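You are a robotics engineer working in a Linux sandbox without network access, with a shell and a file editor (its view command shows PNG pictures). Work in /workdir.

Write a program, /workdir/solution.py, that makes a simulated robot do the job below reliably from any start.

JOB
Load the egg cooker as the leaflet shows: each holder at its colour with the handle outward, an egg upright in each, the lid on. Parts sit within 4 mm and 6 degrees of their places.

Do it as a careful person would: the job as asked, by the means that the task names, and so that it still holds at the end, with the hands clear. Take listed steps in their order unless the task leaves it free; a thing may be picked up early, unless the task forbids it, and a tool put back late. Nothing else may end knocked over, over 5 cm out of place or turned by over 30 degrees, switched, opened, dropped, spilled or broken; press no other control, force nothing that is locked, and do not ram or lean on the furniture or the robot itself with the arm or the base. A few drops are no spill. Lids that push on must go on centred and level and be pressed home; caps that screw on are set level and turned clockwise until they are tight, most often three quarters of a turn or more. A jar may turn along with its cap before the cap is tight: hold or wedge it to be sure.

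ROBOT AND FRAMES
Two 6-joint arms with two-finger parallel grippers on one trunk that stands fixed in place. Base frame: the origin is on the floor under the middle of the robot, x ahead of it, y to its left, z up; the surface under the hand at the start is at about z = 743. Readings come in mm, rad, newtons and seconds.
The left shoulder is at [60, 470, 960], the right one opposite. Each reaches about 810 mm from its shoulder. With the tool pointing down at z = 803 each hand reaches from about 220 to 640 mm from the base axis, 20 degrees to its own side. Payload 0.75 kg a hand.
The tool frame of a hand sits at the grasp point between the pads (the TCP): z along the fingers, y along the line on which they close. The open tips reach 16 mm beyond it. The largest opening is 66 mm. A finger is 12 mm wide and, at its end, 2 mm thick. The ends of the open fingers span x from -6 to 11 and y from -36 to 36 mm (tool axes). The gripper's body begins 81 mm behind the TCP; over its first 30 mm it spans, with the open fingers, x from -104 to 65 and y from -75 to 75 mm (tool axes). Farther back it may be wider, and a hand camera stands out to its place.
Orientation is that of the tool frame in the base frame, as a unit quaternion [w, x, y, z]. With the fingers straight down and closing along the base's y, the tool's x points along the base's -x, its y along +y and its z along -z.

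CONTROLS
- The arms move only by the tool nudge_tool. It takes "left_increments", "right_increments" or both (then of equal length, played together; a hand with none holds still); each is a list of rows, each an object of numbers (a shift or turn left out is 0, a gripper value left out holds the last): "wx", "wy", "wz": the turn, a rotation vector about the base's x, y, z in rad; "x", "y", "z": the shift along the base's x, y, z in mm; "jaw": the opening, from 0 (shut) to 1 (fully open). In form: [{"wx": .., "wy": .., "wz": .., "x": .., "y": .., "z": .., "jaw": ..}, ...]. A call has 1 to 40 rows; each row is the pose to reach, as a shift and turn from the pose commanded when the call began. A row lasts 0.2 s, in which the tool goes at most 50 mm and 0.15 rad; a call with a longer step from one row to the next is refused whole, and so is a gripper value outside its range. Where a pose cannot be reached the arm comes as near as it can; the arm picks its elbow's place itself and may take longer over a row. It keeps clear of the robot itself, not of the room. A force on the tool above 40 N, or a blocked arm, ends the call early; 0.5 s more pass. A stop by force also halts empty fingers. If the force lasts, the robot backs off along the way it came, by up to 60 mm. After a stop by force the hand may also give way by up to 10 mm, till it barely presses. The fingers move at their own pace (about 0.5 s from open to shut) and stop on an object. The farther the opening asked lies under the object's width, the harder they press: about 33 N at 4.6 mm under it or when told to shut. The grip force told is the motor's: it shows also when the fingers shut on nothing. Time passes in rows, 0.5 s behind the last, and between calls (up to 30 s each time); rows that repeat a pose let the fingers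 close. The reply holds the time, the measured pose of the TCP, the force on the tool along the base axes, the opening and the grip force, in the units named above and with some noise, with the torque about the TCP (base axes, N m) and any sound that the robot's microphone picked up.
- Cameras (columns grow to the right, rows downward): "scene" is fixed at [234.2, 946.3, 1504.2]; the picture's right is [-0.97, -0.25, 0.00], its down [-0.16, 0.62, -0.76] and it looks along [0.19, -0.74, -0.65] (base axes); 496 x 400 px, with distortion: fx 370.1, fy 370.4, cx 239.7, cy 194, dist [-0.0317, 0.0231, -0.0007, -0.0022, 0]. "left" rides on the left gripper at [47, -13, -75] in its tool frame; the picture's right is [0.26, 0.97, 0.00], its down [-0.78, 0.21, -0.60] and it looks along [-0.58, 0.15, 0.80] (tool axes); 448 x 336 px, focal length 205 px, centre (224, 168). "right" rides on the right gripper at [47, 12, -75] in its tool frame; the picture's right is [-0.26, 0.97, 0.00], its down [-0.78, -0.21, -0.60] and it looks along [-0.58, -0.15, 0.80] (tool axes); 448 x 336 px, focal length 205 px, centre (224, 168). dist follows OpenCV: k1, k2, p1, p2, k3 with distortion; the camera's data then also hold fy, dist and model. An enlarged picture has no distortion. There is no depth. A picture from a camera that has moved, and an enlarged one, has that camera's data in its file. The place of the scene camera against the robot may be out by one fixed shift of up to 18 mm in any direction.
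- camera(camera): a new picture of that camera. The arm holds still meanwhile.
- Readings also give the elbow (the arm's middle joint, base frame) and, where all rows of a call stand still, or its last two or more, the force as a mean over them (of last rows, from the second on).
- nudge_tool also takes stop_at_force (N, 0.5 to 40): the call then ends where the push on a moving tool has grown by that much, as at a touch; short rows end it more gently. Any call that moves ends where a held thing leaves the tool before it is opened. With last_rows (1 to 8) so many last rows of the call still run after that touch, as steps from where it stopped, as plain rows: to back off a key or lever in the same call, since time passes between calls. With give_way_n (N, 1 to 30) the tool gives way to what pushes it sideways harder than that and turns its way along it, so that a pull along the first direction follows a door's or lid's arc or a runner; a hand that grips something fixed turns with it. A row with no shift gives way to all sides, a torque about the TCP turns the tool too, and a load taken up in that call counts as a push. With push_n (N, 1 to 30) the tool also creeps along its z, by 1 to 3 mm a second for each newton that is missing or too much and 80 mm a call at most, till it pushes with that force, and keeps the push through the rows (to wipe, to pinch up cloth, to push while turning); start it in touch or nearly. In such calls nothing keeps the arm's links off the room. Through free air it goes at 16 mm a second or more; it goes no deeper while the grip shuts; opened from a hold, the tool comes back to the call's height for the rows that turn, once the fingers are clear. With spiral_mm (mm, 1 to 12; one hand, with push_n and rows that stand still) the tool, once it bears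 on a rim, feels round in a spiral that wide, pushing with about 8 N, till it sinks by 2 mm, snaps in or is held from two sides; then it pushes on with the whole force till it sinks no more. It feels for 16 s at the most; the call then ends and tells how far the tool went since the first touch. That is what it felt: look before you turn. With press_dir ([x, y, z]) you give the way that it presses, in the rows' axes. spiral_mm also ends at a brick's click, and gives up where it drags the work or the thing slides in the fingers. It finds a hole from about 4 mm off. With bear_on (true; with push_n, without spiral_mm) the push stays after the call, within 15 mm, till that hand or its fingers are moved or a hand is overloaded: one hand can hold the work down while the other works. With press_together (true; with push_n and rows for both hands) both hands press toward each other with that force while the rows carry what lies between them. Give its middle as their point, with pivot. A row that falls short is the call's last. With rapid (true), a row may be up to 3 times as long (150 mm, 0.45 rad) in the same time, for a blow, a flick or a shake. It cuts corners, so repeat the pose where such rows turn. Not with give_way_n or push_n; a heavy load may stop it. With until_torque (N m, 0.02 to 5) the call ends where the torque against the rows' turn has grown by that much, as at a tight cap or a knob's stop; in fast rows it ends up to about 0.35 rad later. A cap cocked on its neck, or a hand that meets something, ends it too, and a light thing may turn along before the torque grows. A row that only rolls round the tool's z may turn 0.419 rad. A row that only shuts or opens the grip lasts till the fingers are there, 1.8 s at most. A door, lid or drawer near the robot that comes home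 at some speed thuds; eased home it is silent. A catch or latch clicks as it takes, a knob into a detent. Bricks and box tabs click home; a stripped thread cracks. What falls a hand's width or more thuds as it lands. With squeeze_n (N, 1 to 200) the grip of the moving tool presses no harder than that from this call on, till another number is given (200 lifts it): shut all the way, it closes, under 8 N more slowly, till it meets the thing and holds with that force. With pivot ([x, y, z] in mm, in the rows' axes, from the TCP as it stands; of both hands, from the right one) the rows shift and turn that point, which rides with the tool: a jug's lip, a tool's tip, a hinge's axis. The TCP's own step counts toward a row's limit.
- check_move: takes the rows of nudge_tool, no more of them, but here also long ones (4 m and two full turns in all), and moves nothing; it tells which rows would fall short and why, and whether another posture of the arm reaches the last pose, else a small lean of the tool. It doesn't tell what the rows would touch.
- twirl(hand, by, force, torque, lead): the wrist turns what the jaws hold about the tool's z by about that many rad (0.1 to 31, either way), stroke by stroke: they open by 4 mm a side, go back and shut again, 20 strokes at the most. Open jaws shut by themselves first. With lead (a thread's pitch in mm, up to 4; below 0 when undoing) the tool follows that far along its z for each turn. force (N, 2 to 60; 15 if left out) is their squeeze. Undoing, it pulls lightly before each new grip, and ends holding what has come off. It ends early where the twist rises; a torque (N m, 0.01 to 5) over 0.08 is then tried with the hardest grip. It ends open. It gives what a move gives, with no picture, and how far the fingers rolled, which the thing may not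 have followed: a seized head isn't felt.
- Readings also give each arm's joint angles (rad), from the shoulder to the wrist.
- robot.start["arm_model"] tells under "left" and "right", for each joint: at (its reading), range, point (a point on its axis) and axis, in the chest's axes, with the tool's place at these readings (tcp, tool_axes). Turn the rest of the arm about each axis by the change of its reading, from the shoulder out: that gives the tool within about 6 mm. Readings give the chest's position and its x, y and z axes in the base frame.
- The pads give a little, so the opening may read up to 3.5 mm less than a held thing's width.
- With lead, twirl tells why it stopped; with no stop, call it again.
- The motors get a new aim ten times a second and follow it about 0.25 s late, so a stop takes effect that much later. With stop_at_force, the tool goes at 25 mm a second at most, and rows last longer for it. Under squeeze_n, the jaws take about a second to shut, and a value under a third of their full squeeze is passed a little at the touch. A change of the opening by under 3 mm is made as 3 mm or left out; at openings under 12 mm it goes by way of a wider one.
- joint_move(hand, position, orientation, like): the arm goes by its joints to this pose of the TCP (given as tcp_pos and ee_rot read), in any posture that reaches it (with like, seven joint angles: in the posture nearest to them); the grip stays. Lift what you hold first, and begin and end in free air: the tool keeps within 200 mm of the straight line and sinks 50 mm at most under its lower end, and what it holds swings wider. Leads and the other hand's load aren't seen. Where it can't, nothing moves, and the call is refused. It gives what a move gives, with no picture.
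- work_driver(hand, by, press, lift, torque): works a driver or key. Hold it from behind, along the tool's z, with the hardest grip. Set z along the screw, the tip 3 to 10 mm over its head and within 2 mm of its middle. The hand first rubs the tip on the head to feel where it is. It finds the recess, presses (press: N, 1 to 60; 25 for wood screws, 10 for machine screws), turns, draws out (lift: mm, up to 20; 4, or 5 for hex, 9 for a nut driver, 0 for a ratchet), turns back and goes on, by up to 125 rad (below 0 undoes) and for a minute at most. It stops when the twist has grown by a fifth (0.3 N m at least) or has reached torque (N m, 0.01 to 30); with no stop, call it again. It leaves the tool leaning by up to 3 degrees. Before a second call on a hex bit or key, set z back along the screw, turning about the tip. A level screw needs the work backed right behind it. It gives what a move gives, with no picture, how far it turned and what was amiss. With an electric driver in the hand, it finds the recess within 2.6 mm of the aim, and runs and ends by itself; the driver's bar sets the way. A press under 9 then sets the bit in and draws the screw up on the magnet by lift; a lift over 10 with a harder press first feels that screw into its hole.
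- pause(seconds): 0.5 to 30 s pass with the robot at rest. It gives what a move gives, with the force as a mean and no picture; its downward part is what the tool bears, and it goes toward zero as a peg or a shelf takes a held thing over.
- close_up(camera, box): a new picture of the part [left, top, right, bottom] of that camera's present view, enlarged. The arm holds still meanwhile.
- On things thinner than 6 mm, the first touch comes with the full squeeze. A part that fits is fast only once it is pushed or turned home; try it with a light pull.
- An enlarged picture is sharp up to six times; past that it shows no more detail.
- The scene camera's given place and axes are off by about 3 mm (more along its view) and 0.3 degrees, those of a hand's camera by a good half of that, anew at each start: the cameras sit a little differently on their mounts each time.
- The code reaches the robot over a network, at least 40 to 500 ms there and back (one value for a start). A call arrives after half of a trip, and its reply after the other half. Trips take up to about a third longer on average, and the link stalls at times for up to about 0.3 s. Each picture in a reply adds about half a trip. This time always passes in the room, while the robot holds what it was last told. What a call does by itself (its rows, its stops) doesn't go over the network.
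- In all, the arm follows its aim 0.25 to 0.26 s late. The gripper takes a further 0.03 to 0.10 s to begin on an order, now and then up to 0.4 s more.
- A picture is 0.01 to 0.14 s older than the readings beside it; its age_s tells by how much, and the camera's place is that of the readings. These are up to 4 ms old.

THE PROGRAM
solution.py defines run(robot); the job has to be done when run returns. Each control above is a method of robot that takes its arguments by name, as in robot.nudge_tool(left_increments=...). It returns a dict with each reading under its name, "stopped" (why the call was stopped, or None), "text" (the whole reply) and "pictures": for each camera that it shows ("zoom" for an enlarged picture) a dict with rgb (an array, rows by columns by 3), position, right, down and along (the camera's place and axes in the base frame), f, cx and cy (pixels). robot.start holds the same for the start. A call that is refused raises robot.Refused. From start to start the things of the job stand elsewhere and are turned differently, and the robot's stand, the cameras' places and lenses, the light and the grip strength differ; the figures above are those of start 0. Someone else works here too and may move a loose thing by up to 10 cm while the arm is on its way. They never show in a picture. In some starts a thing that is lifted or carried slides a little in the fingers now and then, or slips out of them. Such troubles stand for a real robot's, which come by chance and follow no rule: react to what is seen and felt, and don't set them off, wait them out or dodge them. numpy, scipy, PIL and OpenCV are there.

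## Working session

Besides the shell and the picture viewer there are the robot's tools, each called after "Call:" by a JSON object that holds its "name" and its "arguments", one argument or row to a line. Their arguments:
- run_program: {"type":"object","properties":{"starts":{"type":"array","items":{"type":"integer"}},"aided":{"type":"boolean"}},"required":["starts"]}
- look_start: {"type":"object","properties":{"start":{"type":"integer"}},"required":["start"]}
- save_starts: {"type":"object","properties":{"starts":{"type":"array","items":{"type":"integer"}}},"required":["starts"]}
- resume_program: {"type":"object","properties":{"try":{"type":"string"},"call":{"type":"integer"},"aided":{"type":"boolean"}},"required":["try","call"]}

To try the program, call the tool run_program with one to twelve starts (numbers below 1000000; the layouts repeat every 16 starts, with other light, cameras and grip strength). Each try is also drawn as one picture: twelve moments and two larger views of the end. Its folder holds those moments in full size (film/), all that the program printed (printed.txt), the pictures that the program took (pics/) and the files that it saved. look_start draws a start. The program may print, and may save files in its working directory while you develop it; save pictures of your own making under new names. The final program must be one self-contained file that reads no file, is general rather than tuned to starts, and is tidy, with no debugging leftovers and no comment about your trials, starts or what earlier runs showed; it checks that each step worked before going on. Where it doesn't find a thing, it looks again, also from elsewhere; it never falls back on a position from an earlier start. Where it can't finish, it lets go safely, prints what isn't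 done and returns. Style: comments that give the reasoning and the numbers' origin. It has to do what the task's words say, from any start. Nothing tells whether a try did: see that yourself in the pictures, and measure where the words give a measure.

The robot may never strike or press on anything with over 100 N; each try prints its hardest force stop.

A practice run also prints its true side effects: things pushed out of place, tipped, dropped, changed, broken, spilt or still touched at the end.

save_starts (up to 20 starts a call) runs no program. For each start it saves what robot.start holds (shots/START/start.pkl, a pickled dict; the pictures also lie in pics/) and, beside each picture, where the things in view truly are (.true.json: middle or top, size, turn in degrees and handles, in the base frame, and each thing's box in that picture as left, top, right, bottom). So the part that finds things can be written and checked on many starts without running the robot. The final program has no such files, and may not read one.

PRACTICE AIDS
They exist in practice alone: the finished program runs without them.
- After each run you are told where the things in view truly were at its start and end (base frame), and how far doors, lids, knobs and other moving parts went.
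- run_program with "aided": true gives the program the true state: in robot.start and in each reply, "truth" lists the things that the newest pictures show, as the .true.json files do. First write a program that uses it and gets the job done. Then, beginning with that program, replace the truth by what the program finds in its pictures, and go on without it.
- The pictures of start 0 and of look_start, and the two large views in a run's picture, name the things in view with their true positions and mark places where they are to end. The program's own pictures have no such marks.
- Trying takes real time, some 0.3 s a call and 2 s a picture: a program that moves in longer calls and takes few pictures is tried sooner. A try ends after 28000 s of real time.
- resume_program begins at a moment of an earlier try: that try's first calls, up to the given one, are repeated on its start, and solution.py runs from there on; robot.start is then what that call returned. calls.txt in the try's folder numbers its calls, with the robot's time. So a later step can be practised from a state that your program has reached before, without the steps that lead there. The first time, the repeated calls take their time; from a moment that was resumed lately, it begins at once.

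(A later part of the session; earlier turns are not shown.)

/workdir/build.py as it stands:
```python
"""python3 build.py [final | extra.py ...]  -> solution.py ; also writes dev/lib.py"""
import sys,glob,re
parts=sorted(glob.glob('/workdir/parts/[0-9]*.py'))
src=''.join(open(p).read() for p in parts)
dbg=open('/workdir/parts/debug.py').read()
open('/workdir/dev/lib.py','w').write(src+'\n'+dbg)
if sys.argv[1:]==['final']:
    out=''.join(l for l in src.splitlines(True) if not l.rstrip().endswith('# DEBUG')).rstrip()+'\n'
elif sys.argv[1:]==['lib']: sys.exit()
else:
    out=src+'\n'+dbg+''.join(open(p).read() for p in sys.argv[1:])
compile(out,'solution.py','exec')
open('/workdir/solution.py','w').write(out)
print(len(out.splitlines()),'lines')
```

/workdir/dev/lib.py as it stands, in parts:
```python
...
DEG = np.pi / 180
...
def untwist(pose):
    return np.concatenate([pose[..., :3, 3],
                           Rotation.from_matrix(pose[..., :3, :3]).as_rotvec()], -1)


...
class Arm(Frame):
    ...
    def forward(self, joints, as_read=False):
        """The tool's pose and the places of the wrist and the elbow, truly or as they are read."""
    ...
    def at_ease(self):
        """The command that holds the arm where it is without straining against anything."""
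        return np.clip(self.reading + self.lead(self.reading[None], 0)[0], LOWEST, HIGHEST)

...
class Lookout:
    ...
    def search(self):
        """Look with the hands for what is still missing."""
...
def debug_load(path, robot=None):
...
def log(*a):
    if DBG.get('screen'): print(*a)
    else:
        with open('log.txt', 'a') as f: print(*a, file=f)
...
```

```bash
cd /workdir && cat > dev/creep.py <<'E'
import re,sys,glob,numpy as np
np.set_printoptions(precision=1,suppress=True,linewidth=200)
def vec(s): return np.array([float(x) for x in re.findall(r'-?\d+\.\d*',s)])
for d in sorted(glob.glob(f'/workdir/runs/{sys.argv[1]}_start*')):
    print('==',d); n=0;m=0
    for l in open(d+'/log.txt'):
        if ' plan ' in l: plan=l
        if 'at grasp' in l: a=vec(l.split('grasp')[1])
        if 'closed' in l:
            b=vec(l.split('[')[2].split(']')[0]); n+=1
            if np.linalg.norm((b-a)[:3])>3 and m<int(sys.argv[2]):
                m+=1
                print(l.split(']')[0], re.search(r'plan (.*?) take',plan)[1], re.search(r'-> (\w+)',plan)[1], re.search(r'lean/roll (.*?\]) w (\S+)',plan).groups(), l.split()[2], b-a)
    print(n,m)
E
python3 dev/creep.py 029 14
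```

```text
== /workdir/runs/029_start0
[1354 egg left ('[-14.2  18. ]', '45.0') 43.1 [ 0.6  0.6  2.9 -0.1  0.2  0. ]
[1543 egg right ('[-24.   0.]', '43.0') 41.8 [-4.4 -0.1 -4.6  0.  -0.5  0. ]
[1691 egg right ('[-47.7   6. ]', '43.0') 41.6 [ 3.  -0.6  0.8  0.1  0.3 -0.1]
[1847 lid left ('[24.  0.]', '22.0') 20.7 [-2.3 -1.4  3.8  0.1  0.   0.4]
26 4
== /workdir/runs/029_start10
[615 white holder right ('[-36.   0.]', '18.0') 17.1 [ 4.5 -0.1  3.3 -0.2  0.3 -0.4]
[1917 egg right ('[-0.  0.]', '43.0') 41.3 [ 2.   2.6  4.3 -0.5  0.4  0. ]
[2064 egg right ('[6. 0.]', '43.0') 41.3 [-1.9  2.1  5.7 -0.2  0.  -0.1]
[2081 egg right ('[6. 0.]', '43.0') 41.6 [-1.5  2.   2.6 -0.5 -0.2  0. ]
31 4
== /workdir/runs/029_start11
[863 green holder right ('[-48.   0.]', '12.0') 11.1 [-1.5 -1.9 -2.   0.3  0.3 -0.3]
[1587 egg left ('[-7.5 33. ]', '45.0') 39.8 [ 0.1  3.8 -2.4 -0.6  0.1  0.2]
[1802 egg right ('[24.  0.]', '43.0') 33.3 [ 9.1  0.3 -8.   0.4  0.7 -0.6]
[1959 egg right ('[-24.   0.]', '43.0') 41.5 [-2.4  0.6 -3.2 -0.1 -0.2  0.1]
[2206 egg left ('[-0. -6.]', '43.0') 41.5 [-2.5  1.   3.3 -0.1 -0.5  0.1]
[2454 egg right ('[-24.   0.]', '43.0') 41.7 [-5.9  0.2 -5.2 -0.2 -0.7 -0.5]
34 6
== /workdir/runs/029_start14
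[1659 egg right ('[60.  0.]', '43.0') 40.8 [ 0.5 -4.5  5.7  0.2 -0.1 -0.9]
[1675 egg right ('[60.  0.]', '43.0') 41.3 [ 0.9 -2.8  5.4  0.   0.  -0.7]
[1692 egg right ('[60.  0.]', '43.0') 41.6 [ 0.9 -4.7  4.9  0.3 -0.1 -0.8]
[1774 egg right ('[30.  0.]', '43.0') 41.6 [ 2.  -1.9 -2.5 -0.4  0.1 -0.3]
[1948 egg right ('[-0.  0.]', '43.0') 41.6 [ 2.4  3.1 -4.1 -0.3  0.1 -0.4]
[1964 egg right ('[-0.  0.]', '43.0') 41.6 [ 2.1  1.4 -5.1 -0.1 -0.1 -0.5]
[1980 egg right ('[-0.  0.]', '43.0') 41.6 [ 0.9  0.9 -3.8  0.  -0.2 -0.5]
[2192 egg right ('[-0.  0.]', '43.0') 41.6 [ -3.7  -4.7 -10.1   0.1  -0.8  -0.4]
[2209 egg right ('[-0.  0.]', '43.0') 41.6 [-2.5 -3.2 -3.8 -0.2 -0.4 -0.4]
[2227 egg right ('[-0.  0.]', '43.0') 41.6 [-2.5 -3.7 -8.6  0.1 -0.6 -0.3]
[2423 egg right ('[-24.   0.]', '43.0') 38.3 [-4.6 -3.4 -2.7 -0.6 -0.1 -0.5]
[2432 egg right ('[-24.   0.]', '43.0') 40.0 [-4.  -4.2 -1.6 -0.6 -0.4 -0.4]
[2449 egg right ('[-24.   0.]', '43.0') 39.7 [-3.  -2.5 -1.2 -0.4 -0.2 -0.6]
[2675 black holder right ('[72.  0.]', '12.0') 11.1 [ 0.2  3.  -3.5 -0.1 -0.6 -0.4]
41 14
== /workdir/runs/029_start15
[1926 red holder left ('[-0.  0.]', '12.0') 11.1 [ 2.  -1.7  3.7  0.4  1.2  0.6]
[1937 red holder left ('[-0.  0.]', '12.0') 11.1 [ 3.2 -1.4  0.8  0.4  1.1  0.8]
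[2063 green holder left ('[-18.   0.]', '12.0') 10.9 [ 3.1 -0.1  0.9  0.3  0.9  0.7]
[2165 red holder left ('[-0.  0.]', '12.0') 10.9 [ 3.2 -2.3  2.2  0.7  1.2  0.7]
[2181 red holder left ('[-0.  0.]', '12.0') 11.1 [ 3.9 -2.6  0.5  0.8  1.2  0.5]
[2445 red holder left ('[-0.  0.]', '12.0') 11.3 [ 1.6  0.3  4.6 -0.2  1.2  0.3]
[2457 red holder left ('[-0.  0.]', '12.0') 11.1 [ 2.8 -0.1  4.   0.2  1.1  0.6]
[2470 red holder left ('[-0.  0.]', '12.0') 11.1 [ 2.9 -0.2  4.9  0.3  1.2  0.6]
[2565 red holder left ('[-0.  0.]', '12.0') 11.1 [ 1.2 -1.   4.5  0.1  1.1  0.5]
[2582 red holder left ('[-0.  0.]', '12.0') 11.1 [ 0.5 -1.3  6.2  0.4  1.1  0.6]
[2594 red holder left ('[-0.  0.]', '12.0') 11.1 [ 0.7 -0.8  6.   0.2  1.   0.2]
[2673 red holder left ('[-0.  0.]', '12.0') 11.1 [ 0.9 -1.   4.   0.2  1.   0.5]
[2688 red holder left ('[-0.  0.]', '12.0') 11.1 [ 0.2 -1.3  6.   0.2  1.1  0.5]
[2705 red holder left ('[-0.  0.]', '12.0') 11.1 [ 3.8 -1.7  3.   0.6  1.5  0.6]
62 14
== /workdir/runs/029_start3
[1711 red holder left ('[-0.  0.]', '12.0') 11.1 [2.9 1.6 5.9 0.1 1.  0.6]
[1732 red holder left ('[-0.  0.]', '12.0') 11.1 [ 2.3 -0.9  4.   0.7  1.2  0.3]
[1753 red holder left ('[-0.  0.]', '12.0') 11.1 [0.9 0.1 7.3 0.3 0.6 0.3]
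[1842 red holder left ('[-0.  0.]', '12.0') 11.1 [ 1.6 -0.1  6.9  0.4  0.9  0.4]
[1863 red holder left ('[-0.  0.]', '12.0') 11.2 [0.7 0.3 6.9 0.3 0.7 0.4]
[1885 red holder left ('[-0.  0.]', '12.0') 11.2 [0.9 0.2 7.5 0.3 0.7 0.3]
[1973 red holder left ('[-0.  0.]', '12.0') 11.1 [0.7 0.1 7.5 0.3 0.6 0.2]
[1994 red holder left ('[-0.  0.]', '12.0') 11.1 [ 1.9 -0.4  5.2  0.4  0.8  0.5]
[2014 red holder left ('[-0.  0.]', '12.0') 11.1 [ 1.3 -0.2  6.2  0.4  0.9  0.3]
[2166 egg left ('[-23.4 -12. ]', '43.0') 42.4 [ 1.6 -3.   0.   0.8  0.9  0.2]
[2325 egg left ('[-18.   0.]', '43.0') 42.0 [ 2.  -2.8 -0.7  0.7  1.   0.7]
[2349 egg left ('[-18.   0.]', '43.0') 0.0 [ 2.3 -2.8  0.2  0.9  0.9  0.4]
[2620 egg left ('[-17.6  12. ]', '43.0') 0.0 [ 2.9 -2.1  6.   0.6  1.   0.4]
[2639 egg left ('[-17.6  12. ]', '43.0') 0.0 [ 2.4 -3.6  7.7  0.6  0.7  0.2]
144 14
== /workdir/runs/029_start5
[454 white holder right ('[42.  0.]', '18.0') 16.9 [ 5.6 -2.8 -4.2  0.4  0.8  0. ]
[460 white holder right ('[42.  0.]', '18.0') 16.9 [ 4.2 -0.9 -4.5  0.3  0.   0.3]
[1332 egg right ('[-0.  0.]', '43.0') 41.7 [ 1.7 -1.1 -5.9  0.1  0.3  0. ]
[1617 egg right ('[18.  0.]', '43.0') 41.5 [-3.   0.4  3.7 -0.1 -0.3 -0.1]
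[1683 egg left ('[6. 0.]', '43.0') 41.5 [-2.9 -0.3 -5.3 -0.  -0.5  0.1]
[1756 egg right ('[18.  0.]', '43.0') 41.5 [-2.8  0.   4.2 -0.1 -0.1  0. ]
[1854 egg left ('[ 8.6 18. ]', '45.0') 40.5 [ 3.  -0.9 -5.   0.3  0.3  0.4]
[2027 egg left ('[60.  0.]', '43.0') 41.7 [ 0.3  2.5 -2.  -0.2  0.2  0.3]
[2147 egg left ('[ 8.6 18. ]', '45.0') 40.9 [-2.8  1.  -3.8  0.  -0.5 -0.1]
[2155 egg left ('[ 8.6 18. ]', '45.0') 40.6 [-1.9  1.3 -4.6 -0.1 -0.2 -0.2]
[2166 egg left ('[ 8.6 18. ]', '45.0') 0.0 [-1.4  1.  -4.5  0.  -0.1 -0.1]
[2411 egg left ('[ 8.6 18. ]', '45.0') 42.4 [ 1.7  3.4 -1.5 -0.5  0.1  0.2]
[2510 lid left ('[18.  0.]', '22.0') 20.6 [ 1.8  1.9 -2.7 -0.2  0.3  0. ]
39 13
== /workdir/runs/029_start9
24 0
```

```bash
cd /workdir && export OMP_NUM_THREADS=1 && python3 build.py lib && cat > dev/drift.py <<'E'
import sys,glob
sys.path.insert(0,'/workdir/dev')
from lib import *
for s in sys.argv[1:]:
    print('==',s)
    fs=sorted(glob.glob(f'/workdir/runs/{s}/job*.pkl'))
    for f in fs[:40:2]:
        job=debug_load(f)
        out=[]
        for a in job.arms:
            c=a.forward(a.command,True)[0]; e=a.forward(a.at_ease(),True)[0]
            out.append(f"{a.side} {'P' if norm(a.joints-a.parked)<0.3 else ' '} {c[:3,3]-e[:3,3]} {untwist(c@inv(e))[3:]/DEG}")
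        print(f[-6:-4],*[o.ljust(52) for o in out])
E
python3 dev/drift.py 029_start3 029_start15 029_start14
```

```text
== 029_start3
00 left   [ 2.2 -0.5 -2.4] [ 0.1  0.3 -0. ]             right P [-0.6  1.3 -2.2] [ 0.2 -0.1 -0.1]           
02 left   [ 2.4  0.1 12.4] [-0.8 -0.9  0.1]             right P [-0.6  1.3 -2.2] [ 0.2 -0.1 -0.1]           
04 left P [-0.4  0.2  3.9] [ 0.8 -0.5  0.6]             right   [ 1.9  0.7 -2.4] [-0.2 -0.1 -0.1]           
06 left P [-1.9 -2.1 -1.1] [-0.1 -0.1  0.7]             right   [ 0.3  1.6 12.9] [ 1.3 -0.5  0.1]           
08 left P [-0.7  0.3  4.4] [ 0.8 -0.3  0.7]             right   [ 0.   1.7 15.3] [ 1.1 -1.2  0.1]           
10 left P [-1.   1.   4.9] [1.  0.  0.8]                right   [-1.3  2.  11.6] [ 1.1 -0.6  0.5]           
12 left P [-2.   1.3  8.6] [ 1.7 -0.2  1.2]             right   [ 2.6  1.2 10.6] [ 1.1 -0.6 -0.3]           
14 left   [ 1.   1.4 13.2] [ 0.2 -0.2  0.5]             right P [-1.6  1.3 -2.1] [0.  0.3 0.1]              
16 left   [ 3.   0.4 13.8] [ 0.2 -0.3  0.5]             right P [-1.6  1.3 -2.1] [0.  0.3 0.1]              
18 left   [ 3.4  1.6 18.4] [-0.6 -1.6  1.1]             right P [-2.7  1.1 -1.6] [ 0.1  0.1 -0.4]           
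20 left P [ 0.7 -1.1  3.4] [1.1 0.  0.5]                right   [ 1.6  2.4 10.2] [ 0.9 -0.6 -0.1]           
22 left P [-0.8 -0.4  3.4] [ 1.3 -0.1  1.3]             right   [ 0.6  1.6 10.4] [ 1.2 -0.6  0.2]           
24 left P [-0.2 -0.7  2.9] [ 0.8 -0.3  1.5]             right   [3.3 2.  9. ] [ 0.9 -0.6 -0.4]              
26 left P [-0.9  1.5  9.2] [ 1.7 -0.4  1.5]             right   [ 2.7  0.8 14.4] [ 1.  -0.9 -0.1]           
28 left P [-1.3 -1.2  3.6] [ 1.  -0.2  1.2]             right   [1.9 2.7 7.8] [ 0.9 -0.4  0.2]              
30 left   [ 4.1 -0.  15.1] [0.  0.4 0.4]                right P [-0.7 -0.9  5.1] [-0.9 -0.3 -0.8]           
32 left P [-0.6  0.4  9. ] [ 1.8 -0.4  1.3]             right   [ 2.   1.4 12.4] [ 0.8 -0.8  0.3]           
34 left   [ 3.9 -1.7 -0.2] [ 0.1 -0.6  1.3]             right P [ 1.3  1.7 -1.8] [ 0.  -0.1 -0.3]           
36 left   [ 3.5  0.3 14. ] [ 0.1  0.4 -0.1]             right P [-0.4  0.   4.7] [-0.7 -0.3 -0.8]           
38 left P [0.6 0.  9.7] [ 1.7 -0.5  1.2]                right   [ 4.3  2.5 10.1] [ 0.7 -0.5 -0.2]           
== 029_start15
00 left P [-0.2 -1.4 -2.9] [-0.2 -0.2  0.5]             right   [-0.1 -4.4  8.6] [-0.3 -1.1  0.1]           
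02 left   [-0.4 -3.7 10.3] [-1.  -1.2 -0.5]             right P [-1.5  1.9 -0.4] [ 0.2 -0.4 -0.7]           
04 left   [-1.  -2.2 13.4] [-1.2 -0.8 -0.1]             right P [-2.5 -0.1 -0.7] [ 0.  -0.2 -0.8]           
06 left   [ 0.6 -3.8 12.9] [-0.9 -0.9 -0.4]             right P [-1.9  0.6  0.4] [ 0.1 -0.  -0.8]           
08 left   [ 1.3 -2.1 12.5] [-0.9 -1.3 -0.2]             right P [-1.5  1.2 -1.2] [-0.1  0.2 -0.3]           
10 left P [-4.6 -1.4  4.3] [ 0.9 -0.5  1.1]             right   [ 0.   1.3 -5.3] [-0.5  0.1 -0.1]           
12 left   [ 0.5 -1.  16.7] [ 0.3 -0.6  0.9]             right P [-2.2  0.1 -0.4] [-0.2  0.1 -0.2]           
14 left   [-1.6 -1.5 16.2] [ 0.4 -0.8  0.5]             right P [-2.2  0.1 -0.4] [-0.2  0.1 -0.2]           
16 left   [ 1.  -1.8 14.7] [ 0.3 -0.7  0.8]             right P [-2.2  0.1 -0.4] [-0.2  0.1 -0.2]           
18 left P [-4.  -1.6 10.5] [ 1.8 -0.4  0.9]             right   [1.  2.2 6.9] [ 0.7 -0.6  0.1]              
20 left P [-3.7 -2.2 11.8] [ 1.8 -0.6  1.2]             right   [-0.2  3.5 -2.8] [-0.2  0.   0.8]           
22 left P [-4.5 -1.3 10.9] [ 1.6 -0.5  1.2]             right   [-0.8  2.   6.1] [ 0.9 -0.1  0.4]           
24 left P [-1.1 -0.8  8.3] [ 2.  -0.1  0.3]             right   [ 5.1  0.4 -4.6] [-0.1  0.4  0.1]           
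26 left   [-1.4  0.1  9.9] [-0.6 -0.8 -0.5]             right P [-4.5  3.2 -2. ] [-0.2  0.  -1.2]           
28 left   [ 0.6 -2.9 10.4] [-0.7 -0.9 -0.1]             right P [-6.1  3.9 -1.1] [-0.2 -0.  -1.1]           
30 left   [ 2.1 -0.4 11.5] [-0.7 -0.9  0.2]             right P [-6.1  3.9 -1.1] [-0.2 -0.  -1.1]           
32 left   [ 0.9 -0.6 10.9] [-0.9 -0.5  0.5]             right P [-4.   1.3  4.4] [-0.6 -0.3 -1.2]           
34 left   [ 0.1 -0.8  2.7] [-0.2 -0.  -0.4]             right P [-4.   1.3  4.4] [-0.6 -0.3 -1.2]           
== 029_start14
00 left P [-1.3 -1.8 -1.5] [-0.2 -0.1  0.2]             right   [ 2.1 -0.4  5.6] [ 0.3 -0.7 -0.7]           
02 left   [ 1.5 -2.  11.6] [-0.8 -0.9  0.1]             right P [-2.6  1.7 -2. ] [ 0.   0.2 -0.2]           
04 left P [-1.4  1.1  5.5] [ 1.  -0.2  0.6]             right   [ 0.3  1.7 13.6] [ 0.9 -0.7 -0.2]           
06 left   [-0.  -1.2 13.8] [-0.5 -1.   0. ]             right P [-0.9  1.3 -1.4] [ 0.1 -0.1  0. ]           
08 left   [ 1.5 -1.8 13.9] [-0.8 -1.1 -0.4]             right P [-2.1  0.7 -1.1] [ 0.1 -0.2 -0.7]           
10 left P [-1.1  0.   5.4] [ 0.8 -0.2  0.6]             right   [ 0.2  1.4 12.4] [ 1.1 -0.7  0. ]           
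12 left   [ 1.7 -1.2  9.7] [-0.8 -0.9 -0. ]             right P [-1.8  1.4 -2. ] [ 0.1  0.1 -0. ]           
14 left P [-1.  -0.2  4.2] [ 0.6 -0.6  0.7]             right   [-0.5  2.9  7.5] [ 1.2 -0.4  0.1]           
16 left P [-1.3 -1.4 -2. ] [-0.5  0.1 -0.1]             right   [1.3 3.1 8.4] [ 0.8 -0.6 -0.5]              
18 left   [ 1.7 -0.6  9.5] [-0.9 -0.8  0.2]             right P [-3.1  3.8 -2.4] [ 0.2  0.1 -0.1]           
20 left P [-2.1  0.9  4.8] [ 0.6 -0.2  0.6]             right   [-2.2  4.8  6.8] [ 0.5 -0.4 -0.2]           
22 left P [-1.8 -2.5 -2.2] [-0.1 -0.2  0.2]             right   [-2.2  4.   6.2] [ 1.4 -0.9  0.1]           
24 left P [-1.   0.4  5. ] [ 0.8 -0.3  0.8]             right   [-1.2  4.4  8.2] [ 0.9 -0.6 -0.6]           
26 left P [-2.   0.6  4.8] [ 0.7 -0.2  0.7]             right   [-4.9  6.2 10.6] [ 1.  -0.5  0.5]           
```

```bash
cd /workdir && cat dev/outcomes.py; python3 dev/outcomes.py egg 029 | grep -v "^3 \|start3" | cut -c1-200 | head -90
```

```text
import sys,re,glob
kind=sys.argv[1]
for f in sorted(sum([glob.glob(f'/workdir/runs/{a}*/log.txt') for a in sys.argv[2:]],[])):
    T=open(f).read().split('] plan ')
    for seg in T[1:]:
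        L=seg.split('\n')
        if kind not in L[0].split(' take')[0]: continue
        m=re.search(r'-> (\w)\w+ (\S+) (.*) lean/roll (\[.*\]) w (\S+) tips (\[.*\])',L[0])
        end=next((i for i,l in enumerate(L) if 'TROUBLE' in l or l.startswith('saved')),len(L)-1)
        closed=[l.split()[2] for l in L[:end] if '] closed' in l]
        hand=[re.search(r'in hand \w+ (\S+ \[.*?\])',l).group(1) for l in L[:end] if 'in hand' in l]
        tr=[re.search(r'tilt (\S+) truth (.*)',l) for l in L[:end] if '] left ' in l]
        tr=f"est {tr[0].group(1)} true {re.findall(r'\], (\d+),',tr[0].group(2))}" if tr and tr[0] else ''
        t=next((l.split(']')[0][1:] for l in L[1:] if l.startswith('[')),'')
        print(f.split('/')[-2][4:],t,L[0].split(' take')[0][:6],m.group(1),m.group(2),'G' if m.group(3)=='goal' else 's',m.group(4),m.group(5),m.group(6),closed,hand[-1:] ,tr,L[end].split('TROUBLE')[-1][-70:] if 'TROUBLE' in L[end] else '')
start0 1025 egg r 7.4 s [-0.  0.] 43.0 [ 0.   0.  19.5] ['41.6'] ['41.6 [ 1.3  0.6 -0.5  0.2  0.9 -0.1]'] est 0.6 true ['1'] 
start0 1088 egg l 4.8 G [ 5.7 18. ] 45.0 [ 0.3 -0.9 30.3] ['42.0'] ['42.0 [-0.2 -0.3 -0.4 -1.1 -0.6  0.7]'] est 1.4 true ['1'] 
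start0 1157 egg r 3.6 s [-0.  0.] 43.0 [ 0.   0.  19.5] ['41.6'] ['41.6 [-0.4  0.1 -0.5  0.2  0.9 -0.1]'] est 0.5 true ['1'] 
start0 1214 egg l 1.0 G [-6.  0.] 43.0 [ 0.2  0.  23.5] ['41.8'] ['41.8 [ 0.4 -0.5 -0.8 -1.2 -0.6  0.2]'] est 2.6 true ['3'] 
start0 1285 egg r 7.3 s [-0.  0.] 43.0 [ 0.   0.  19.5] ['41.6'] ['41.6 [ 0.7  0.3 -0.7  0.   0.6 -0.5]'] est 0.5 true ['0'] 
start0 1350 egg l 4.9 G [-14.2  18. ] 45.0 [-0.8 -0.9 30.3] ['43.1'] ['43.1 [ 1.1 -1.1  1.9 -0.2 -0.4 -0.1]'] est 2.1 true ['3'] 
start0 1412 egg r 7.2 s [-0.  0.] 43.0 [ 0.   0.  19.5] ['41.6'] ['41.6 [ 0.4  0.1 -1.8 -0.1  0.5 -0.4]'] est 0.6 true ['1'] 
start0 1477 egg l 4.7 G [  5.7 -18. ] 45.0 [ 0.3  0.9 30.3] ['42.0'] ['42.0 [ 0.2  0.2  0.6 -1.  -0.1  0.1]'] est 1.0 true ['1'] 
start0 1539 egg r 3.9 s [-24.   0.] 43.0 [ 2.   0.  19.9] ['41.8', '41.8'] ['41.8 [ 3.3  1.1 -2.4  0.4  0.4 -0. ]'] est 0.5 true ['1'] 
start0 1602 egg l 1.0 G [-6.  0.] 43.0 [ 0.2  0.  23.5] ['41.8'] ['41.8 [ 1.7 -0.7  1.  -1.6 -0.8  0.3]'] est 3.7 true ['3'] 
start0 1687 egg r 11.0 s [-47.7   6. ] 43.0 [-0.7 -0.1 27.2] ['41.6'] ['41.6 [ 1.1  0.5  2.4  1.9 -1.1 -0.1]'] est 0.4 true ['3'] 
start0 1763 egg l 4.6 G [ 5.7 18. ] 45.0 [ 0.3 -0.9 30.3] ['42.2'] ['42.2 [0.8 2.  0.2 1.6 0.  0.2]'] est 2.3 true ['1'] 
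start10 1290 egg r 8.5 s [-0.  0.] 43.0 [ 0.   0.  19.5] ['41.6'] ['41.6 [-0.6 -0.1 -0.3 -0.6 -0.   0.1]'] est 0.3 true ['1'] 
start10 1368 egg l 5.3 G [-23.4 -12. ] 43.0 [-1.2  0.6 30.2] ['41.6'] ['41.6 [0.3 0.1 0.9 0.4 0.7 0.3]'] est 1.7 true ['1'] 
start10 1444 egg r 3.9 s [-0.  0.] 43.0 [ 0.   0.  19.5] ['41.6'] ['41.6 [-0.   0.1 -0.9 -0.2  0.1  0.4]'] est 0.4 true ['0'] 
start10 1510 egg l 1.5 G [-18.   0.] 43.0 [ 0.6  0.  23.6] ['41.6'] ['41.6 [ 0.6  0.1  0.1  0.4 -0.7  0.2]'] est 1.2 true ['1'] 
start10 1603 egg r 7.2 s [-0.  0.] 43.0 [ 0.   0.  19.5] ['41.6'] ['41.6 [ 1.  -0.6 -0.9 -0.6 -0.   0.4]'] est 0.7 true ['1'] 
start10 1677 egg l 4.6 G [-23.4  12. ] 43.0 [-1.2 -0.6 30.2] ['41.6'] ['41.3 [ 0.5  0.4 -0.8  1.   0.6 -0.5]'] est 0.6 true ['2'] 
start10 1765 egg r 15.8 s [-0.  0.] 43.0 [ 0.   0.  19.5] ['41.6'] ['41.6 [-0.3  0.5 -1.9  0.7 -0.1  0.4]'] est 1.8 true ['3'] 
start10 1845 egg l 14.4 G [-5.2 30. ] 45.0 [-0.5 -2.2 32.4] ['43.0'] ['43.0 [ 0.5  1.4  1.1  1.  -0.3  0.2]'] est 1.3 true ['3'] 
start10 1913 egg r 4.5 s [-0.  0.] 43.0 [ 0.   0.  19.5] ['41.3'] ['41.3 [ 1.3  1.8  3.2  0.9 -1.5 -0.1]'] est 1.3 true ['3'] 
start10 1981 egg l 1.9 G [-0. -6.] 43.0 [ 0.  -0.2 23.5] ['41.6'] ['41.6 [ 0.3 -0.5  1.  -1.5 -0.7 -0.1]'] est 6.8 true ['1'] 
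start10 2060 egg r 13.3 s [6. 0.] 43.0 [-0.5  0.  19.5] ['41.3', '41.6'] ['41.6 [ 1.6 -0.6  0.3  1.1  0.   0.2]'] est 1.0 true ['1'] 
start10 2152 egg l 10.6 G [6. 6.] 43.0 [ 0.3 -0.3 30.5] ['41.3'] ['40.9 [-1.1  0.3 -0.4  0.4  1.3  0.2]'] est 1.9 true ['2'] 
start10 2251 egg l 7.1 s [6. 0.] 43.0 [-0.2  0.  23.5] ['41.6'] ['38.1 [  0.5   4.  -12.    4.9  -0.2  -0.1]'] est 0.2 true ['0'] 
start10 2312 egg l 1.7 G [-0. -6.] 43.0 [ 0.  -0.2 23.5] ['41.6'] ['41.6 [ 1.2 -1.  -1.6 -1.9 -0.8 -0. ]'] est 3.7 true ['3'] 
start11 1135 egg r 7.2 s [-0.  0.] 43.0 [ 0.   0.  19.5] ['41.5'] ['41.5 [ 1.5  0.1  1.  -0.4 -0.2 -0.3]'] est 0.8 true ['1'] 
start11 1194 egg l 4.7 G [-23.4 -12. ] 43.0 [-1.2  0.6 30.2] ['41.8'] ['41.7 [ 0.9 -1.1 -0.9 -2.   1.9 -0.4]'] est 3.6 true ['2'] 
start11 1247 egg r 3.9 s [-0.  0.] 43.0 [ 0.   0.  19.5] ['41.7'] ['41.7 [-1.1  0.9 -0.4 -0.   1.1 -0. ]'] est 0.5 true ['1'] 
start11 1301 egg l 1.3 G [-18.   0.] 43.0 [ 0.6  0.  23.6] ['41.5'] ['41.5 [ 1.1  0.3  2.7  1.  -1.5  0.1]'] est 1.7 true ['1'] 
start11 1370 egg r 7.5 s [-6.  0.] 43.0 [ 0.5  0.  19.5] ['41.7'] ['41.7 [ 0.9 -1.1 -0.  -1.2  0.1 -0. ]'] est 0.6 true ['1'] 
start11 1438 egg l 4.7 G [-23.4  12. ] 43.0 [-1.2 -0.6 30.2] ['42.0'] ['42.0 [ 1.6 -0.3  2.7  1.3 -0.5 -0. ]'] est 1.0 true ['1'] 
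start11 1508 egg r 14.5 s [6. 0.] 43.0 [-0.5  0.  19.5] ['41.5'] ['41.5 [ 0.7 -0.1 -1.1  0.6 -0.2  0.1]'] est 0.5 true ['0'] 
start11 1583 egg l 12.0 G [-7.5 33. ] 45.0 [-0.9 -3.2 35. ] ['39.8'] []  e held thing left the tool; the commanded pose is now the measured one
start11 1661 egg l 5.0 s [36.  0.] 43.0 [-2.9  0.  20.5] ['41.5'] ['41.5 [-0.7 -0.3 -0.4 -0.5 -0.3  0.7]'] est 0.5 true ['1'] 
start11 1721 egg l 1.7 G [-0. -6.] 43.0 [ 0.  -0.2 23.5] ['41.5'] ['41.5 [-3.2 -0.9 -1.1 -2.2  0.9  0.1]'] est 5.1 true ['2'] 
start11 1798 egg r 12.1 s [24.  0.] 43.0 [-2.   0.  19.9] ['33.3'] []  e held thing left the tool; the commanded pose is now the measured one
start11 1956 egg r 23.0 s [-24.   0.] 43.0 [ 0.8  0.  23.7] ['41.5'] ['41.1 [ 0.1  0.1 -8.4  0.   1.2  0. ]'] est 0.4 true ['1'] 
start11 2021 egg l 19.2 G [  2.7 -24. ] 45.0 [ 0.3  2.4 35.5] ['39.4'] []  e held thing left the tool; the commanded pose is now the measured one
start11 2164 egg l 6.0 s [-6. -6.] 43.0 [ 0.2 -0.2 23.5] ['41.7'] ['41.7 [-0.4 -1.  -0.9 -2.5  1.2  0. ]'] est 0.8 true ['4'] 
start11 2202 egg l 1.5 G [-0. -6.] 43.0 [ 0.  -0.2 23.5] ['41.5'] ['41.5 [-2.2 -0.8  2.2 -2.5  2.   0.3]'] est 7.3 true ['2'] 
start11 2300 egg l 13.1 s [42.  0.] 43.0 [-3.3  0.  20.8] ['41.7'] ['41.7 [-1.5 -0.9  0.9 -0.7 -1.6  0.3]'] est 0.5 true ['0'] 
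start11 2357 egg l 9.8 G [6. 6.] 43.0 [ 0.5 -0.5 33. ] ['40.6'] ['40.5 [ 0.6  1.1 -1.   1.8  1.  -0.1]'] est 2.3 true ['1'] 
start11 2450 egg r 23.8 s [-24.   0.] 43.0 [ 2.   0.  19.9] ['41.7', '41.7'] ['41.7 [ 1.8  0.3  0.4 -0.3 -0.9 -0.5]'] est 0.0 true []  the egg did not stay where it was put
start11 2625 egg l 5.4 s [-6. -6.] 43.0 [ 0.2 -0.2 23.5] ['41.7'] ['41.7 [-0.5 -2.4  1.5 -2.2  1.3  0.1]'] est 0.5 true ['3'] 
start11 2661 egg l 1.5 G [-0. -6.] 43.0 [ 0.  -0.2 23.5] ['41.5'] ['41.5 [-2.8 -1.3 -0.  -3.   2.3 -0.1]'] est 4.7 true ['4'] 
start11 2754 egg r 28.0 s [47.2 -9. ] 43.0 [ 2.2  0.3 29.5] [] []   the egg is no longer where it was
start11 2899 egg r 29.6 s [47.2 -9. ] 43.0 [ 0.7  0.1 27.2] [] []   the egg is no longer where it was
start14 1020 egg r 16.2 s [-0.  0.] 43.0 [ 0.   0.  23.5] ['41.6'] ['41.6 [-0.1 -0.7  1.3 -0.8 -0.  -0. ]'] est 0.2 true ['0'] 
start14 1090 egg l 12.1 G [-10.4 -30. ] 45.0 [-0.9  2.2 32.3] ['42.9'] []  e held thing left the tool; the commanded pose is now the measured one
start14 1190 egg r 6.3 s [-0.  0.] 43.0 [ 0.   0.  23.5] ['41.6'] ['41.6 [ 0.3  0.3  1.2  0.3  0.2 -0.2]'] est 0.5 true ['1'] 
start14 1267 egg l 4.5 G [-23.9  -6. ] 43.0 [ 0.8 -0.2 23.7] ['41.6'] ['41.6 [-1.1  0.3 -3.1  0.5  0.6  0.3]'] est 1.0 true ['1'] 
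start14 1329 egg r 12.3 s [-0.  0.] 43.0 [ 0.   0.  19.5] ['41.6'] ['41.6 [-0.8  0.1 -3.1 -0.1 -0.6 -0.2]'] est 0.4 true ['0'] 
start14 1400 egg l 10.7 G [-23.9  -6. ] 43.0 [-2.4  0.6 35.5] ['38.6'] ['38.1 [-0.6  0.  -2.5  0.7 -0.6 -0. ]'] est 1.6 true ['1'] 
start14 1472 egg l 21.0 s [42.  0.] 43.0 [-3.3  0.  20.8] ['41.6'] ['41.6 [-1.   0.2 -0.8  0.1 -0.1  0.2]'] est 0.7 true ['4'] 
start14 1534 egg l 19.6 G [-4.9 36. ] 45.0 [-0.6 -3.5 34.8] ['42.9'] []  e held thing left the tool; the commanded pose is now the measured one
start14 1655 egg r 11.7 s [60.  0.] 43.0 [-4.3  0.  22. ] ['40.8', '41.3', '41.6'] ['41.6 [ 2.1  0.8  3.4  1.9 -2.9 -0. ]'] est 87.4 true ['85'] 
start14 1771 egg r 6.4 s [30.  0.] 43.0 [-2.5  0.  20.2] ['41.6'] ['41.6 [ 1.2  0.3 -3.4  0.4 -1.7 -0.4]'] est 0.4 true ['2'] 
start14 1860 egg l 3.4 G [-12.   0.] 43.0 [-0.6  0.  30.4] ['41.0'] ['41.0 [-1.9 -0.5 -1.3 -0.4  1.3  0.1]'] est 4.2 true ['1'] 
start14 1944 egg r 16.4 s [-0.  0.] 43.0 [ 0.   0.  19.5] ['41.6', '41.6', '41.6'] ['41.6 [-2.2 -0.9 -1.3  1.4 -0.5 -0.4]'] est 0.5 true ['2'] 
start14 2072 egg l 14.1 G [-0. -6.] 43.0 [-0.   0.6 36. ] ['39.2'] ['39.2 [ 0.4  0.1 -0.5  0.1 -0.1  0.5]'] est 2.4 true ['0'] 
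start14 2189 egg r 16.6 s [-0.  0.] 43.0 [ 0.   0.  19.5] ['41.6', '41.6', '41.6'] ['41.6 [ 0.6 -0.3 -2.4 -0.9 -1.1  0.1]'] est 0.5 true ['1'] 
start14 2304 egg l 13.1 G [-13. -30.] 45.0 [-1.2  2.2 32.3] ['42.9'] ['42.7 [-1.   0.3  0.2  0.   0.1 -0.3]']  e held thing left the tool; the commanded pose is now the measured one
start14 2419 egg r 21.9 G [-24.   0.] 43.0 [-2.4  0.  35.5] ['38.3', '40.0', '39.7'] ['39.7 [-1.2  0.3  0.3  0.4  0.4 -1.8]'] est 6.5 true ['1'] 
start14 2564 egg l 30.3 G [-41.9   3. ] 43.0 [-4.  -0.2 34.5] ['35.4'] []   the fingers shut to 35.4 mm instead of on the egg
start15 2876 egg r 9.0 s [-0.  0.] 43.0 [ 0.   0.  19.5] ['41.6'] ['41.6 [ 0.1  0.1  0.4 -0.4  0.2  0.3]'] est 0.4 true ['0'] 
start15 2944 egg l 5.9 G [-23.4 -12. ] 43.0 [-1.2  0.6 30.2] ['42.2', '0.0', '0.0'] []   the fingers shut to 0.0 mm instead of on the egg
start15 3102 egg r 22.8 s [78.  0.] 43.0 [-4.9  0.  23.5] ['41.6'] ['41.6 [-0.5  0.  -1.3  0.4  1.   0.6]'] est 97.2 true ['87'] 
start15 3146 egg r 5.0 s [42.  0.] 43.0 [-3.3  0.  20.8] ['41.6'] ['41.6 [-0.4  0.5 -0.7 -0.5 -1.8 -0.3]'] est 0.0 true [] 
start15 3210 egg l 2.2 G [-24.   0.] 43.0 [ 0.8  0.  23.7] [] []   the egg is no longer where it was
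start15 3351 egg r 7.6 s [42.  0.] 43.0 [-3.3  0.  20.8] ['41.6'] ['41.6 [-0.7  0.4 -0.2  0.8  0.7 -0.2]'] est 0.7 true ['2'] 
start15 3424 egg l 4.0 G [-23.4  12. ] 43.0 [-1.2 -0.6 30.2] ['42.0', '0.0', '0.0'] []   the fingers shut to 0.0 mm instead of on the egg
start15 3566 egg r 13.3 s [-0.  0.] 43.0 [ 0.   0.  19.5] ['41.8'] ['41.8 [-1.4 -0.7  0.5  0.3  0.6 -0.2]'] est 0.0 true ['1'] 
start15 3658 egg l 10.7 G [-5.2 30. ] 45.0 [-0.5 -2.2 32.4] ['44.1', '1.1', '0.0'] []   the fingers shut to 0.0 mm instead of on the egg
start15 4132 egg l 9.6 s [42.  0.] 43.0 [-3.3  0.  20.8] ['41.6', '41.6'] ['41.6 [-0.9 -0.4  0.9 -0.5  3.4  1.3]'] est 0.0 true [] 
start15 4248 egg l 5.8 G [-23.4 -12. ] 43.0 [-1.2  0.6 30.2] ['39.3', '38.9', '37.8'] ['37.8 [ 17.   -0.1   2.1  -2.  -19.6   4.8]']   the egg does not fit its place as it is held
start15 4424 egg r 4.1 s [-0.  0.] 43.0 [ 0.   0.  19.5] ['41.8'] ['41.8 [-1.4 -1.1  0.1  0.3  0.8 -1.2]'] est 0.6 true ['1'] 
start15 4497 egg l 1.4 G [-18.   0.] 43.0 [ 0.6  0.  23.6] ['41.6'] ['41.6 [-0.1 -0.  -1.4  0.5  0.3  0. ]'] est 1.7 true ['3'] 
start15 4564 egg r 6.9 s [-0.  0.] 43.0 [ 0.   0.  19.5] ['41.6'] ['41.6 [-0.9 -1.1 -1.5 -0.1  1.  -1. ]'] est 0.2 true ['1'] 
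start15 4640 egg l 4.4 G [-17.6  12. ] 43.0 [-0.9 -0.6 30.3] ['42.0'] ['42.0 [ 0.7  1.4  1.5  2.   1.4 -0.1]'] est 0.3 true ['1'] 
start15 4708 egg l 19.7 s [66.  0.] 43.0 [-4.6  0.  22.5] ['41.6'] ['41.6 [ 2.  -0.5 -0.8 -0.9 -3.7  0.2]'] est 86.6 true ['86'] 
start15 4760 egg l 13.4 s [30.  0.] 43.0 [-2.5  0.  20.2] ['41.6'] ['41.6 [ 0.5 -0.3 -0.3 -0.1  0.2 -0.4]'] est 0.3 true ['2'] 
start15 4824 egg l 10.7 G [-7.8 30. ] 45.0 [-0.7 -2.2 32.3] ['43.7'] ['43.7 [ 1.2 -1.2  1.8 -0.3 -0.5 -0.4]'] est 1.1 true ['1'] 
start15 4894 egg r 4.4 s [-0.  0.] 43.0 [ 0.   0.  19.5] ['41.6', '41.6'] ['41.6 [-1.6 -2.6  1.5  1.6  1.9 -1.2]'] est 0.0 true []  the egg did not stay where it was put
start15 5121 egg l 15.1 s [72.  0.] 43.0 [-4.8  0.  23. ] ['41.6'] ['41.6 [  2.8   0.5   2.    1.7 -11.5  -0.9]'] est 89.0 true ['87'] 
start15 5178 egg l 9.5 s [36.  0.] 43.0 [-2.9  0.  20.5] ['41.6'] ['41.6 [-0.1 -0.4 -0.9 -0.7  0.4  0.1]'] est 1.3 true ['177'] 
start15 5238 egg l 5.4 G [-0.  9.] 43.0 [-0.  -0.5 30.5] ['41.4'] ['41.4 [ 1.4  1.   1.7  2.6 -0.5 -0.1]'] est 6.4 true ['178'] 
start5 1044 egg r 6.8 s [-0.  0.] 43.0 [ 0.   0.  19.5] ['41.5'] ['41.5 [ 0.2 -0.1 -0.7 -0.7 -0.4  0.5]'] est 0.6 true ['1'] 
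start5 1104 egg l 4.3 G [ 5.7 18. ] 45.0 [ 0.3 -0.9 30.3] ['42.1'] ['42.1 [-0.3 -0.9  0.3  0.4  0.5  0.4]'] est 1.8 true ['1'] 
start5 1174 egg r 3.5 s [-0.  0.] 43.0 [ 0.   0.  19.5] ['41.7'] ['41.7 [-1.5 -0.1 -1.2 -0.6  0.3 -0.3]'] est 0.2 true ['0'] 
```

```bash
cd /workdir && cat parts/3_vision.py; cat dev/sim.py
```

```text
# -------------------------------------------------------------------------------------- vision

def camera_pose(picture):
    pose = shift(*picture["position"])
    axes = np.c_[picture["right"], picture["down"], picture["along"]]
    pose[:3, :3] = Rotation.from_matrix(axes).as_matrix()
    return pose


def sample(image, pixels, method=cv2.INTER_LINEAR, border=cv2.BORDER_CONSTANT):
    """The image's values at a table of pixel positions."""
    if not np.size(pixels):
        return np.zeros(np.shape(pixels)[:2] + image.shape[2:])
    return cv2.remap(image, np.asarray(pixels, np.float32), None, method, borderMode=border)


class View:
    """An undistorted picture.  Poses given to it are those of a shape in the camera's frame.

    `blockers` are pairs of a shape and its pose that may hide the shape looked for.
    """

    def __init__(self, rgb, focal, centre, camera):
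        self.image = cv2.GaussianBlur(np.asarray(rgb, np.float32), (0, 0), 0.7)
        self.focal, self.camera = focal, camera
        self.centre = np.float32(centre) - 0.5   # OpenCV counts from a pixel's middle
        self.free = np.zeros(rgb.shape[:2], np.uint8)
        self.free[3:-3, 3:-3] = 1
        self.fields = {}

    def pixels(self, points):
        return points[..., :2] * (self.focal / np.maximum(points[..., 2:], 1)) + self.centre

    def cover(self, points, margin):
        """Leave out of all fits what the convex hull of these points covers."""
        hull = cv2.convexHull(np.clip(self.pixels(points), -2e4, 2e4).astype(np.int32))
        cv2.fillConvexPoly(self.free, hull, 0)
        cv2.polylines(self.free, [hull], True, 0, 2 * int(margin) + 1)

    def is_free(self, points):
        return sample(self.free, self.pixels(points)[None], cv2.INTER_NEAREST)[0] > 0

    def visible(self, shape, pose, blockers, in_picture=True):
        edges = shape.seen_from(inv(pose)[:3, 3])
        if in_picture:
            edges = edges[self.is_free(moved(pose, edges[:, :3]))]
        return edges[~self.blocked(moved(pose, edges[:, :3]), blockers)]

    @staticmethod
    def blocked(points, blockers):
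        hidden = np.zeros(len(points), bool)
        for shape, pose in blockers:
            middle = moved(pose, shape.corners).mean(0)
            if (norm(np.cross(unit(points), middle), axis=1) < norm(shape.high - shape.low) / 2).any():
                back = inv(pose)
                hidden |= shape.hides(moved(back, points), back[:3, 3], 0.5)
        return hidden

    def normals(self, pose, edges):
        """Each sample's pixel, its normal in the picture and the sign of its brighter side."""
        places = self.pixels(moved(pose, edges[:, :3]))
        along, bright = (self.pixels(moved(pose, edges[:, :3] + 0.1 * edges[:, k:k + 3])) - places
                         for k in (3, 6))
        normals = unit(along)[:, ::-1] * (-1, 1)
        return places, normals, np.sign((bright * normals).sum(1))

    def field(self, blur):
        """Edge directions as (cos, sin) of the doubled angle, spread over `blur` pixels.

        Returns the field and the factor by which it is smaller than the picture.
        """
        level = max(0, round(2 * np.log2(blur)))
        if not self.fields:
            smooth = cv2.GaussianBlur(self.image, (0, 0), 0.8)
            dx, dy = cv2.Sobel(smooth, -1, 1, 0, scale=1 / 8), cv2.Sobel(smooth, -1, 0, 1, scale=1 / 8)
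            doubled = np.dstack([(dx * dx - dy * dy).sum(2), 2 * (dx * dy).sum(2)])
            # Edges count alike whatever their contrast, once it is well over the grain.
            self.fields["sharp"] = doubled * (self.free / (norm(doubled, axis=2) + 12))[..., None]
        if level not in self.fields:
            blur = 2 ** (level / 2)
            scale = min(1, 1.5 / blur)
            small = cv2.resize(self.fields["sharp"], None, fx=scale, fy=scale,
                               interpolation=cv2.INTER_AREA)
            self.fields[level] = cv2.GaussianBlur(small, (0, 0), blur * scale) * (1 + blur / 2), scale
        return self.fields[level]

    def agreement(self, pose, edges, points, blur):
        """How well the picture's edges agree with each set of `points`: `edges` moved a little."""
        field, scale = self.field(blur)
        normal_x, normal_y = self.normals(pose, edges)[1].T
        wanted = np.c_[normal_x ** 2 - normal_y ** 2, 2 * normal_x * normal_y].astype(np.float32)
        lens = np.diag([self.focal * scale, self.focal * scale, 1, 0])[:3]
        lens[:2, 2] = (self.centre + 0.5) * scale - 0.5
        found = sample(field, cv2.perspectiveTransform(points, lens))
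        return found.reshape(len(points), -1) @ wanted.ravel() / len(edges)

    def seek(self, shape, pose, spread, blockers):
        """Promising poses among many drawn round `pose` with the covariance `spread`.

        The wider that leaves the search, the more are given; none if the pose is certain.
        """
        edges = self.visible(shape, pose, blockers, in_picture=False)
        edges = edges[::1 + len(edges) // 150]
        if len(edges) < 10:
            return
        steps = np.random.default_rng(0).normal(size=(3000, 6)) @ np.linalg.cholesky(spread).T
        steps[0] = 0
        pixels = self.pixels(moved(pose @ twist(steps[:100]), edges[:, :3]))
        scatter = np.median(norm(pixels - pixels[0], axis=2))
        unlikely = 0.004 * (steps @ inv(spread) * steps).sum(1)

        def ranked(middle, scale):
            poses = middle @ twist(scale * steps)
            blur = max(1, scale * scatter / 6)
            scores = self.agreement(middle, edges, moved(poses, edges[:, :3]), blur)
            return poses[np.argsort(scale ** 2 * unlikely - scores)]

        if scatter > 1.5:
            for best in ranked(pose, 1.3)[:int(np.clip(scatter / 4, 1, 8))]:
                for scale in (0.5, 0.2, 0.08):
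                    if scale * scatter > 2:
                        best = ranked(best, scale)[0]
                yield best

    def nearest_edges(self, pose, edges, reach):
        """Search along each sample's normal: the edge's pixel, the normal, and if there is one."""
        places, normals, signs = self.normals(pose, edges)
        offsets = np.arange(-reach - 3, reach + 3.01, 0.5)
        track = places[:, None] + offsets[:, None] * normals[:, None]
        sideways = (normals[:, ::-1] * (-1, 1))[:, None]
        left, middle, right = (sample(self.image, track + k * sideways, cv2.INTER_CUBIC,
                                      cv2.BORDER_REPLICATE) for k in (-1.5, 0, 1.5))
        profile = (left + middle + right) / 3
        slope = profile[:, 2:] - profile[:, :-2]
        strength = np.where(signs[:, None] == 0, np.sqrt((slope ** 2).mean(2)),
                            slope.mean(2) * signs[:, None])
        before, here, after = strength[:, 4:-6], strength[:, 5:-5], strength[:, 6:-4]
        askew = np.sqrt(((right - left)[:, 6:-6] ** 2).mean(2)) / 3
        # The share of the slope that is left 2.5 pixels away tells shading from an outline.
        soft = ((slope[:, :-10] + slope[:, 10:]) * slope[:, 5:-5]).mean(2) / (2 * here ** 2 + 1e-6)
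        sharp = np.abs(here) * np.clip(1 - soft / 0.6, 0, 1) ** 2
        # A peak of over 2 grey levels a pixel that runs within about 30 degrees of the edge.
        peak = (here > before) & (here >= after) & (here > 2) & (askew < 0.6 * here) & (sharp > 0)
        merit = peak * sharp ** 0.5 * np.exp(-(offsets[6:-6] / reach) ** 2)
        best = np.arange(len(edges)), merit.argmax(1)
        bend = np.minimum(before[best] - 2 * here[best] + after[best], -1e-6)
        offset = offsets[6:-6][best[1]] + np.clip(0.25 * (before[best] - after[best]) / bend, -1, 1)
        return places + offset[:, None] * normals, normals, peak[best]

    def fit(self, shape, start, expected, spread, blockers):
        """Move the shape from `start` onto the picture's edges, given where it is expected.

        Returns the pose, the information matrix that the edges add, the share of the visible
        samples that lie on an edge, and their number.
        """
        pose, prior = start, inv(spread)
        per_mm = self.focal / max(moved(start, shape.corners)[:, 2].mean(), 60)
        tolerance = max(1.1, 0.6 * per_mm)   # the models are good to about 0.6 mm
        for reach in np.ceil(np.array([6, 3.5, 2, 2]) * tolerance):
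            edges = self.visible(shape, pose, blockers)
            if len(edges) < 10:
                return pose, np.zeros((6, 6)), 0.0, 0
            targets, normals, found = self.nearest_edges(pose, edges, reach)
            for width in reach * np.array([0.5, 0.4, 0.3, 0.25]):
                points = moved(pose, edges[:, :3])
                misses = ((targets - self.pixels(points)) * normals).sum(1)
                depth = points[:, 2:]
                pull = np.c_[normals, -(normals * points[:, :2] / depth).sum(1)] * self.focal / depth
                pull = pull @ pose[:3, :3]
                slopes = np.c_[pull, np.cross(edges[:, :3], pull)]
                # Robust weights; neighbouring samples err alike, so each counts for a third.
                weights = found / (1 + (misses / width) ** 2) ** 2 / (3 * (tolerance / 2) ** 2)
                information = slopes.T @ (slopes * weights[:, None])
                gradient = slopes.T @ (weights * misses) - prior @ untwist(inv(expected) @ pose)
                pose = pose @ twist(np.linalg.solve(information + prior, gradient))
        hits = int((found & (np.abs(misses) < tolerance)).sum())
        return pose, information, hits / len(edges), hits

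    def shows(self, points, world):
        """Which of these points of the base frame can be seen."""
        points = moved(inv(self.camera.pose), points)
        return self.is_free(points) & ~self.blocked(points, world.blockers(self))

    def colour(self, points, blockers=()):
        """The median colour at those of the points that can be seen, or None."""
        seen = self.is_free(points) & ~self.blocked(points, blockers)
        if seen.mean() < 0.3:
            return None
        return np.median(sample(self.image, self.pixels(points[seen])[None])[0], 0)


def colour_name(colour, metal):
    """Name a handle's or a mark's colour; bare metal beside it tells the light's cast and strength."""
    if colour is None or metal is None:
        return None
    relative = (colour + 5) / (metal + 5)   # the offset keeps grain from tinting black
    hue, saturation, value = cv2.cvtColor(np.float32([[relative]]), cv2.COLOR_RGB2HSV)[0, 0]
    if saturation < 0.24:
        return "white" if value > 0.57 else "black"
    hues = {"red": 0, "yellow": 52, "green": 125, "blue": 215}
    return min(hues, key=lambda name: abs(wrapped(hue - hues[name], 360)))


from lib import *
import lib,json,sys,time
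from layouts import layout
DBG.update(draw=False,screen=True,fit=False); lib.debug_say=lambda *a:None
K=pickle.load(open('/workdir/dev/cookers.pkl','rb'))
K[3]['cooker']=flat(518,64,K[3]['z'],-82*DEG)
class R: pass
last={}
def dp(self, thing, taking, leaving, costs, places, target, arm, grasp): last.update(cost=costs.min(),take=taking.min(),leave=leaving[0].min(),n=len(places),g=grasp.copy())
lib.debug_plan=dp
def make(s):
    r=R();r.start=pickle.load(open(f'/workdir/shots/{s}/start.pkl','rb'));job=Job(r);w=job.world;z=K[s]['z']
    w.table.base=shift(z=z)
    for a in job.arms: a.reading=a.parked.copy()
    c=K[s]['cooker'];c=flat(*c[:2,3],z,yaw_of(c));l=K[s].get('leaflet',c@shift(80,200));l=flat(*l[:2,3],z,yaw_of(l))
    w.things+=[Thing(COOKER,w.table,c),Thing(LEAFLET,w.table,l)]
    for t in layout(s):
        shape=[k for k,n in NAMES.items() if n.split()[-1]==t['name'].split()[-1]][0]
        if shape is LEAFLET: continue
        p=flat(*t['centre'][:2],z,t['yaw']*DEG)
        if shape is HOLDER: p=p@shift(y=-5)
        if shape is EGG and t['centre'][2]>z+31: p=shift(z=6)@p
        th=Thing(shape,w.table,p);w.things.append(th)
        if shape is HOLDER: th.votes[t['name'].split()[0]]=1
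    job.cells=dict(zip(COLOURS,[(x,side) for side in (1,-1) for x in COLUMNS]))
    return job
def bring(job,step,thing=None):
    thing=thing or job.part(*step);goal=job.goal(*step);out=''
    for _ in range(6):
        t=time.time()
        try: arm,g,target=job.planner.first_leg(thing,job.place_of(thing,goal),goal)
        except Trouble: out+='NOWAY';break
        out+=f"{arm.side[0].upper()}{last['take']:.0f}" + (f"[{time.time()-t:.0f}s]" if time.time()-t>15 else '')
        thing.attach(target.parent,target.pose)
        if target is goal: out+=f">{last['leave']:.0f}"+(f"w{g['width']:.0f}" if thing.shape is HOLDER else f"(r{np.arcsin(g['pose'][2,1])/DEG:.0f},z{moved(g['pose'],TIP)[0,2]-24.5:.0f})" if thing.shape is EGG and last['leave']>3 else '');break
    thing.attach(goal.parent,goal.pose)
    return out
STEPS=list(dict.fromkeys(itertools.chain(*STAGES)))
if __name__=='__main__':
    for s in map(int,sys.argv[1:]):
        job=make(s);print(s,*[bring(job,st) for st in STEPS],flush=True)
```

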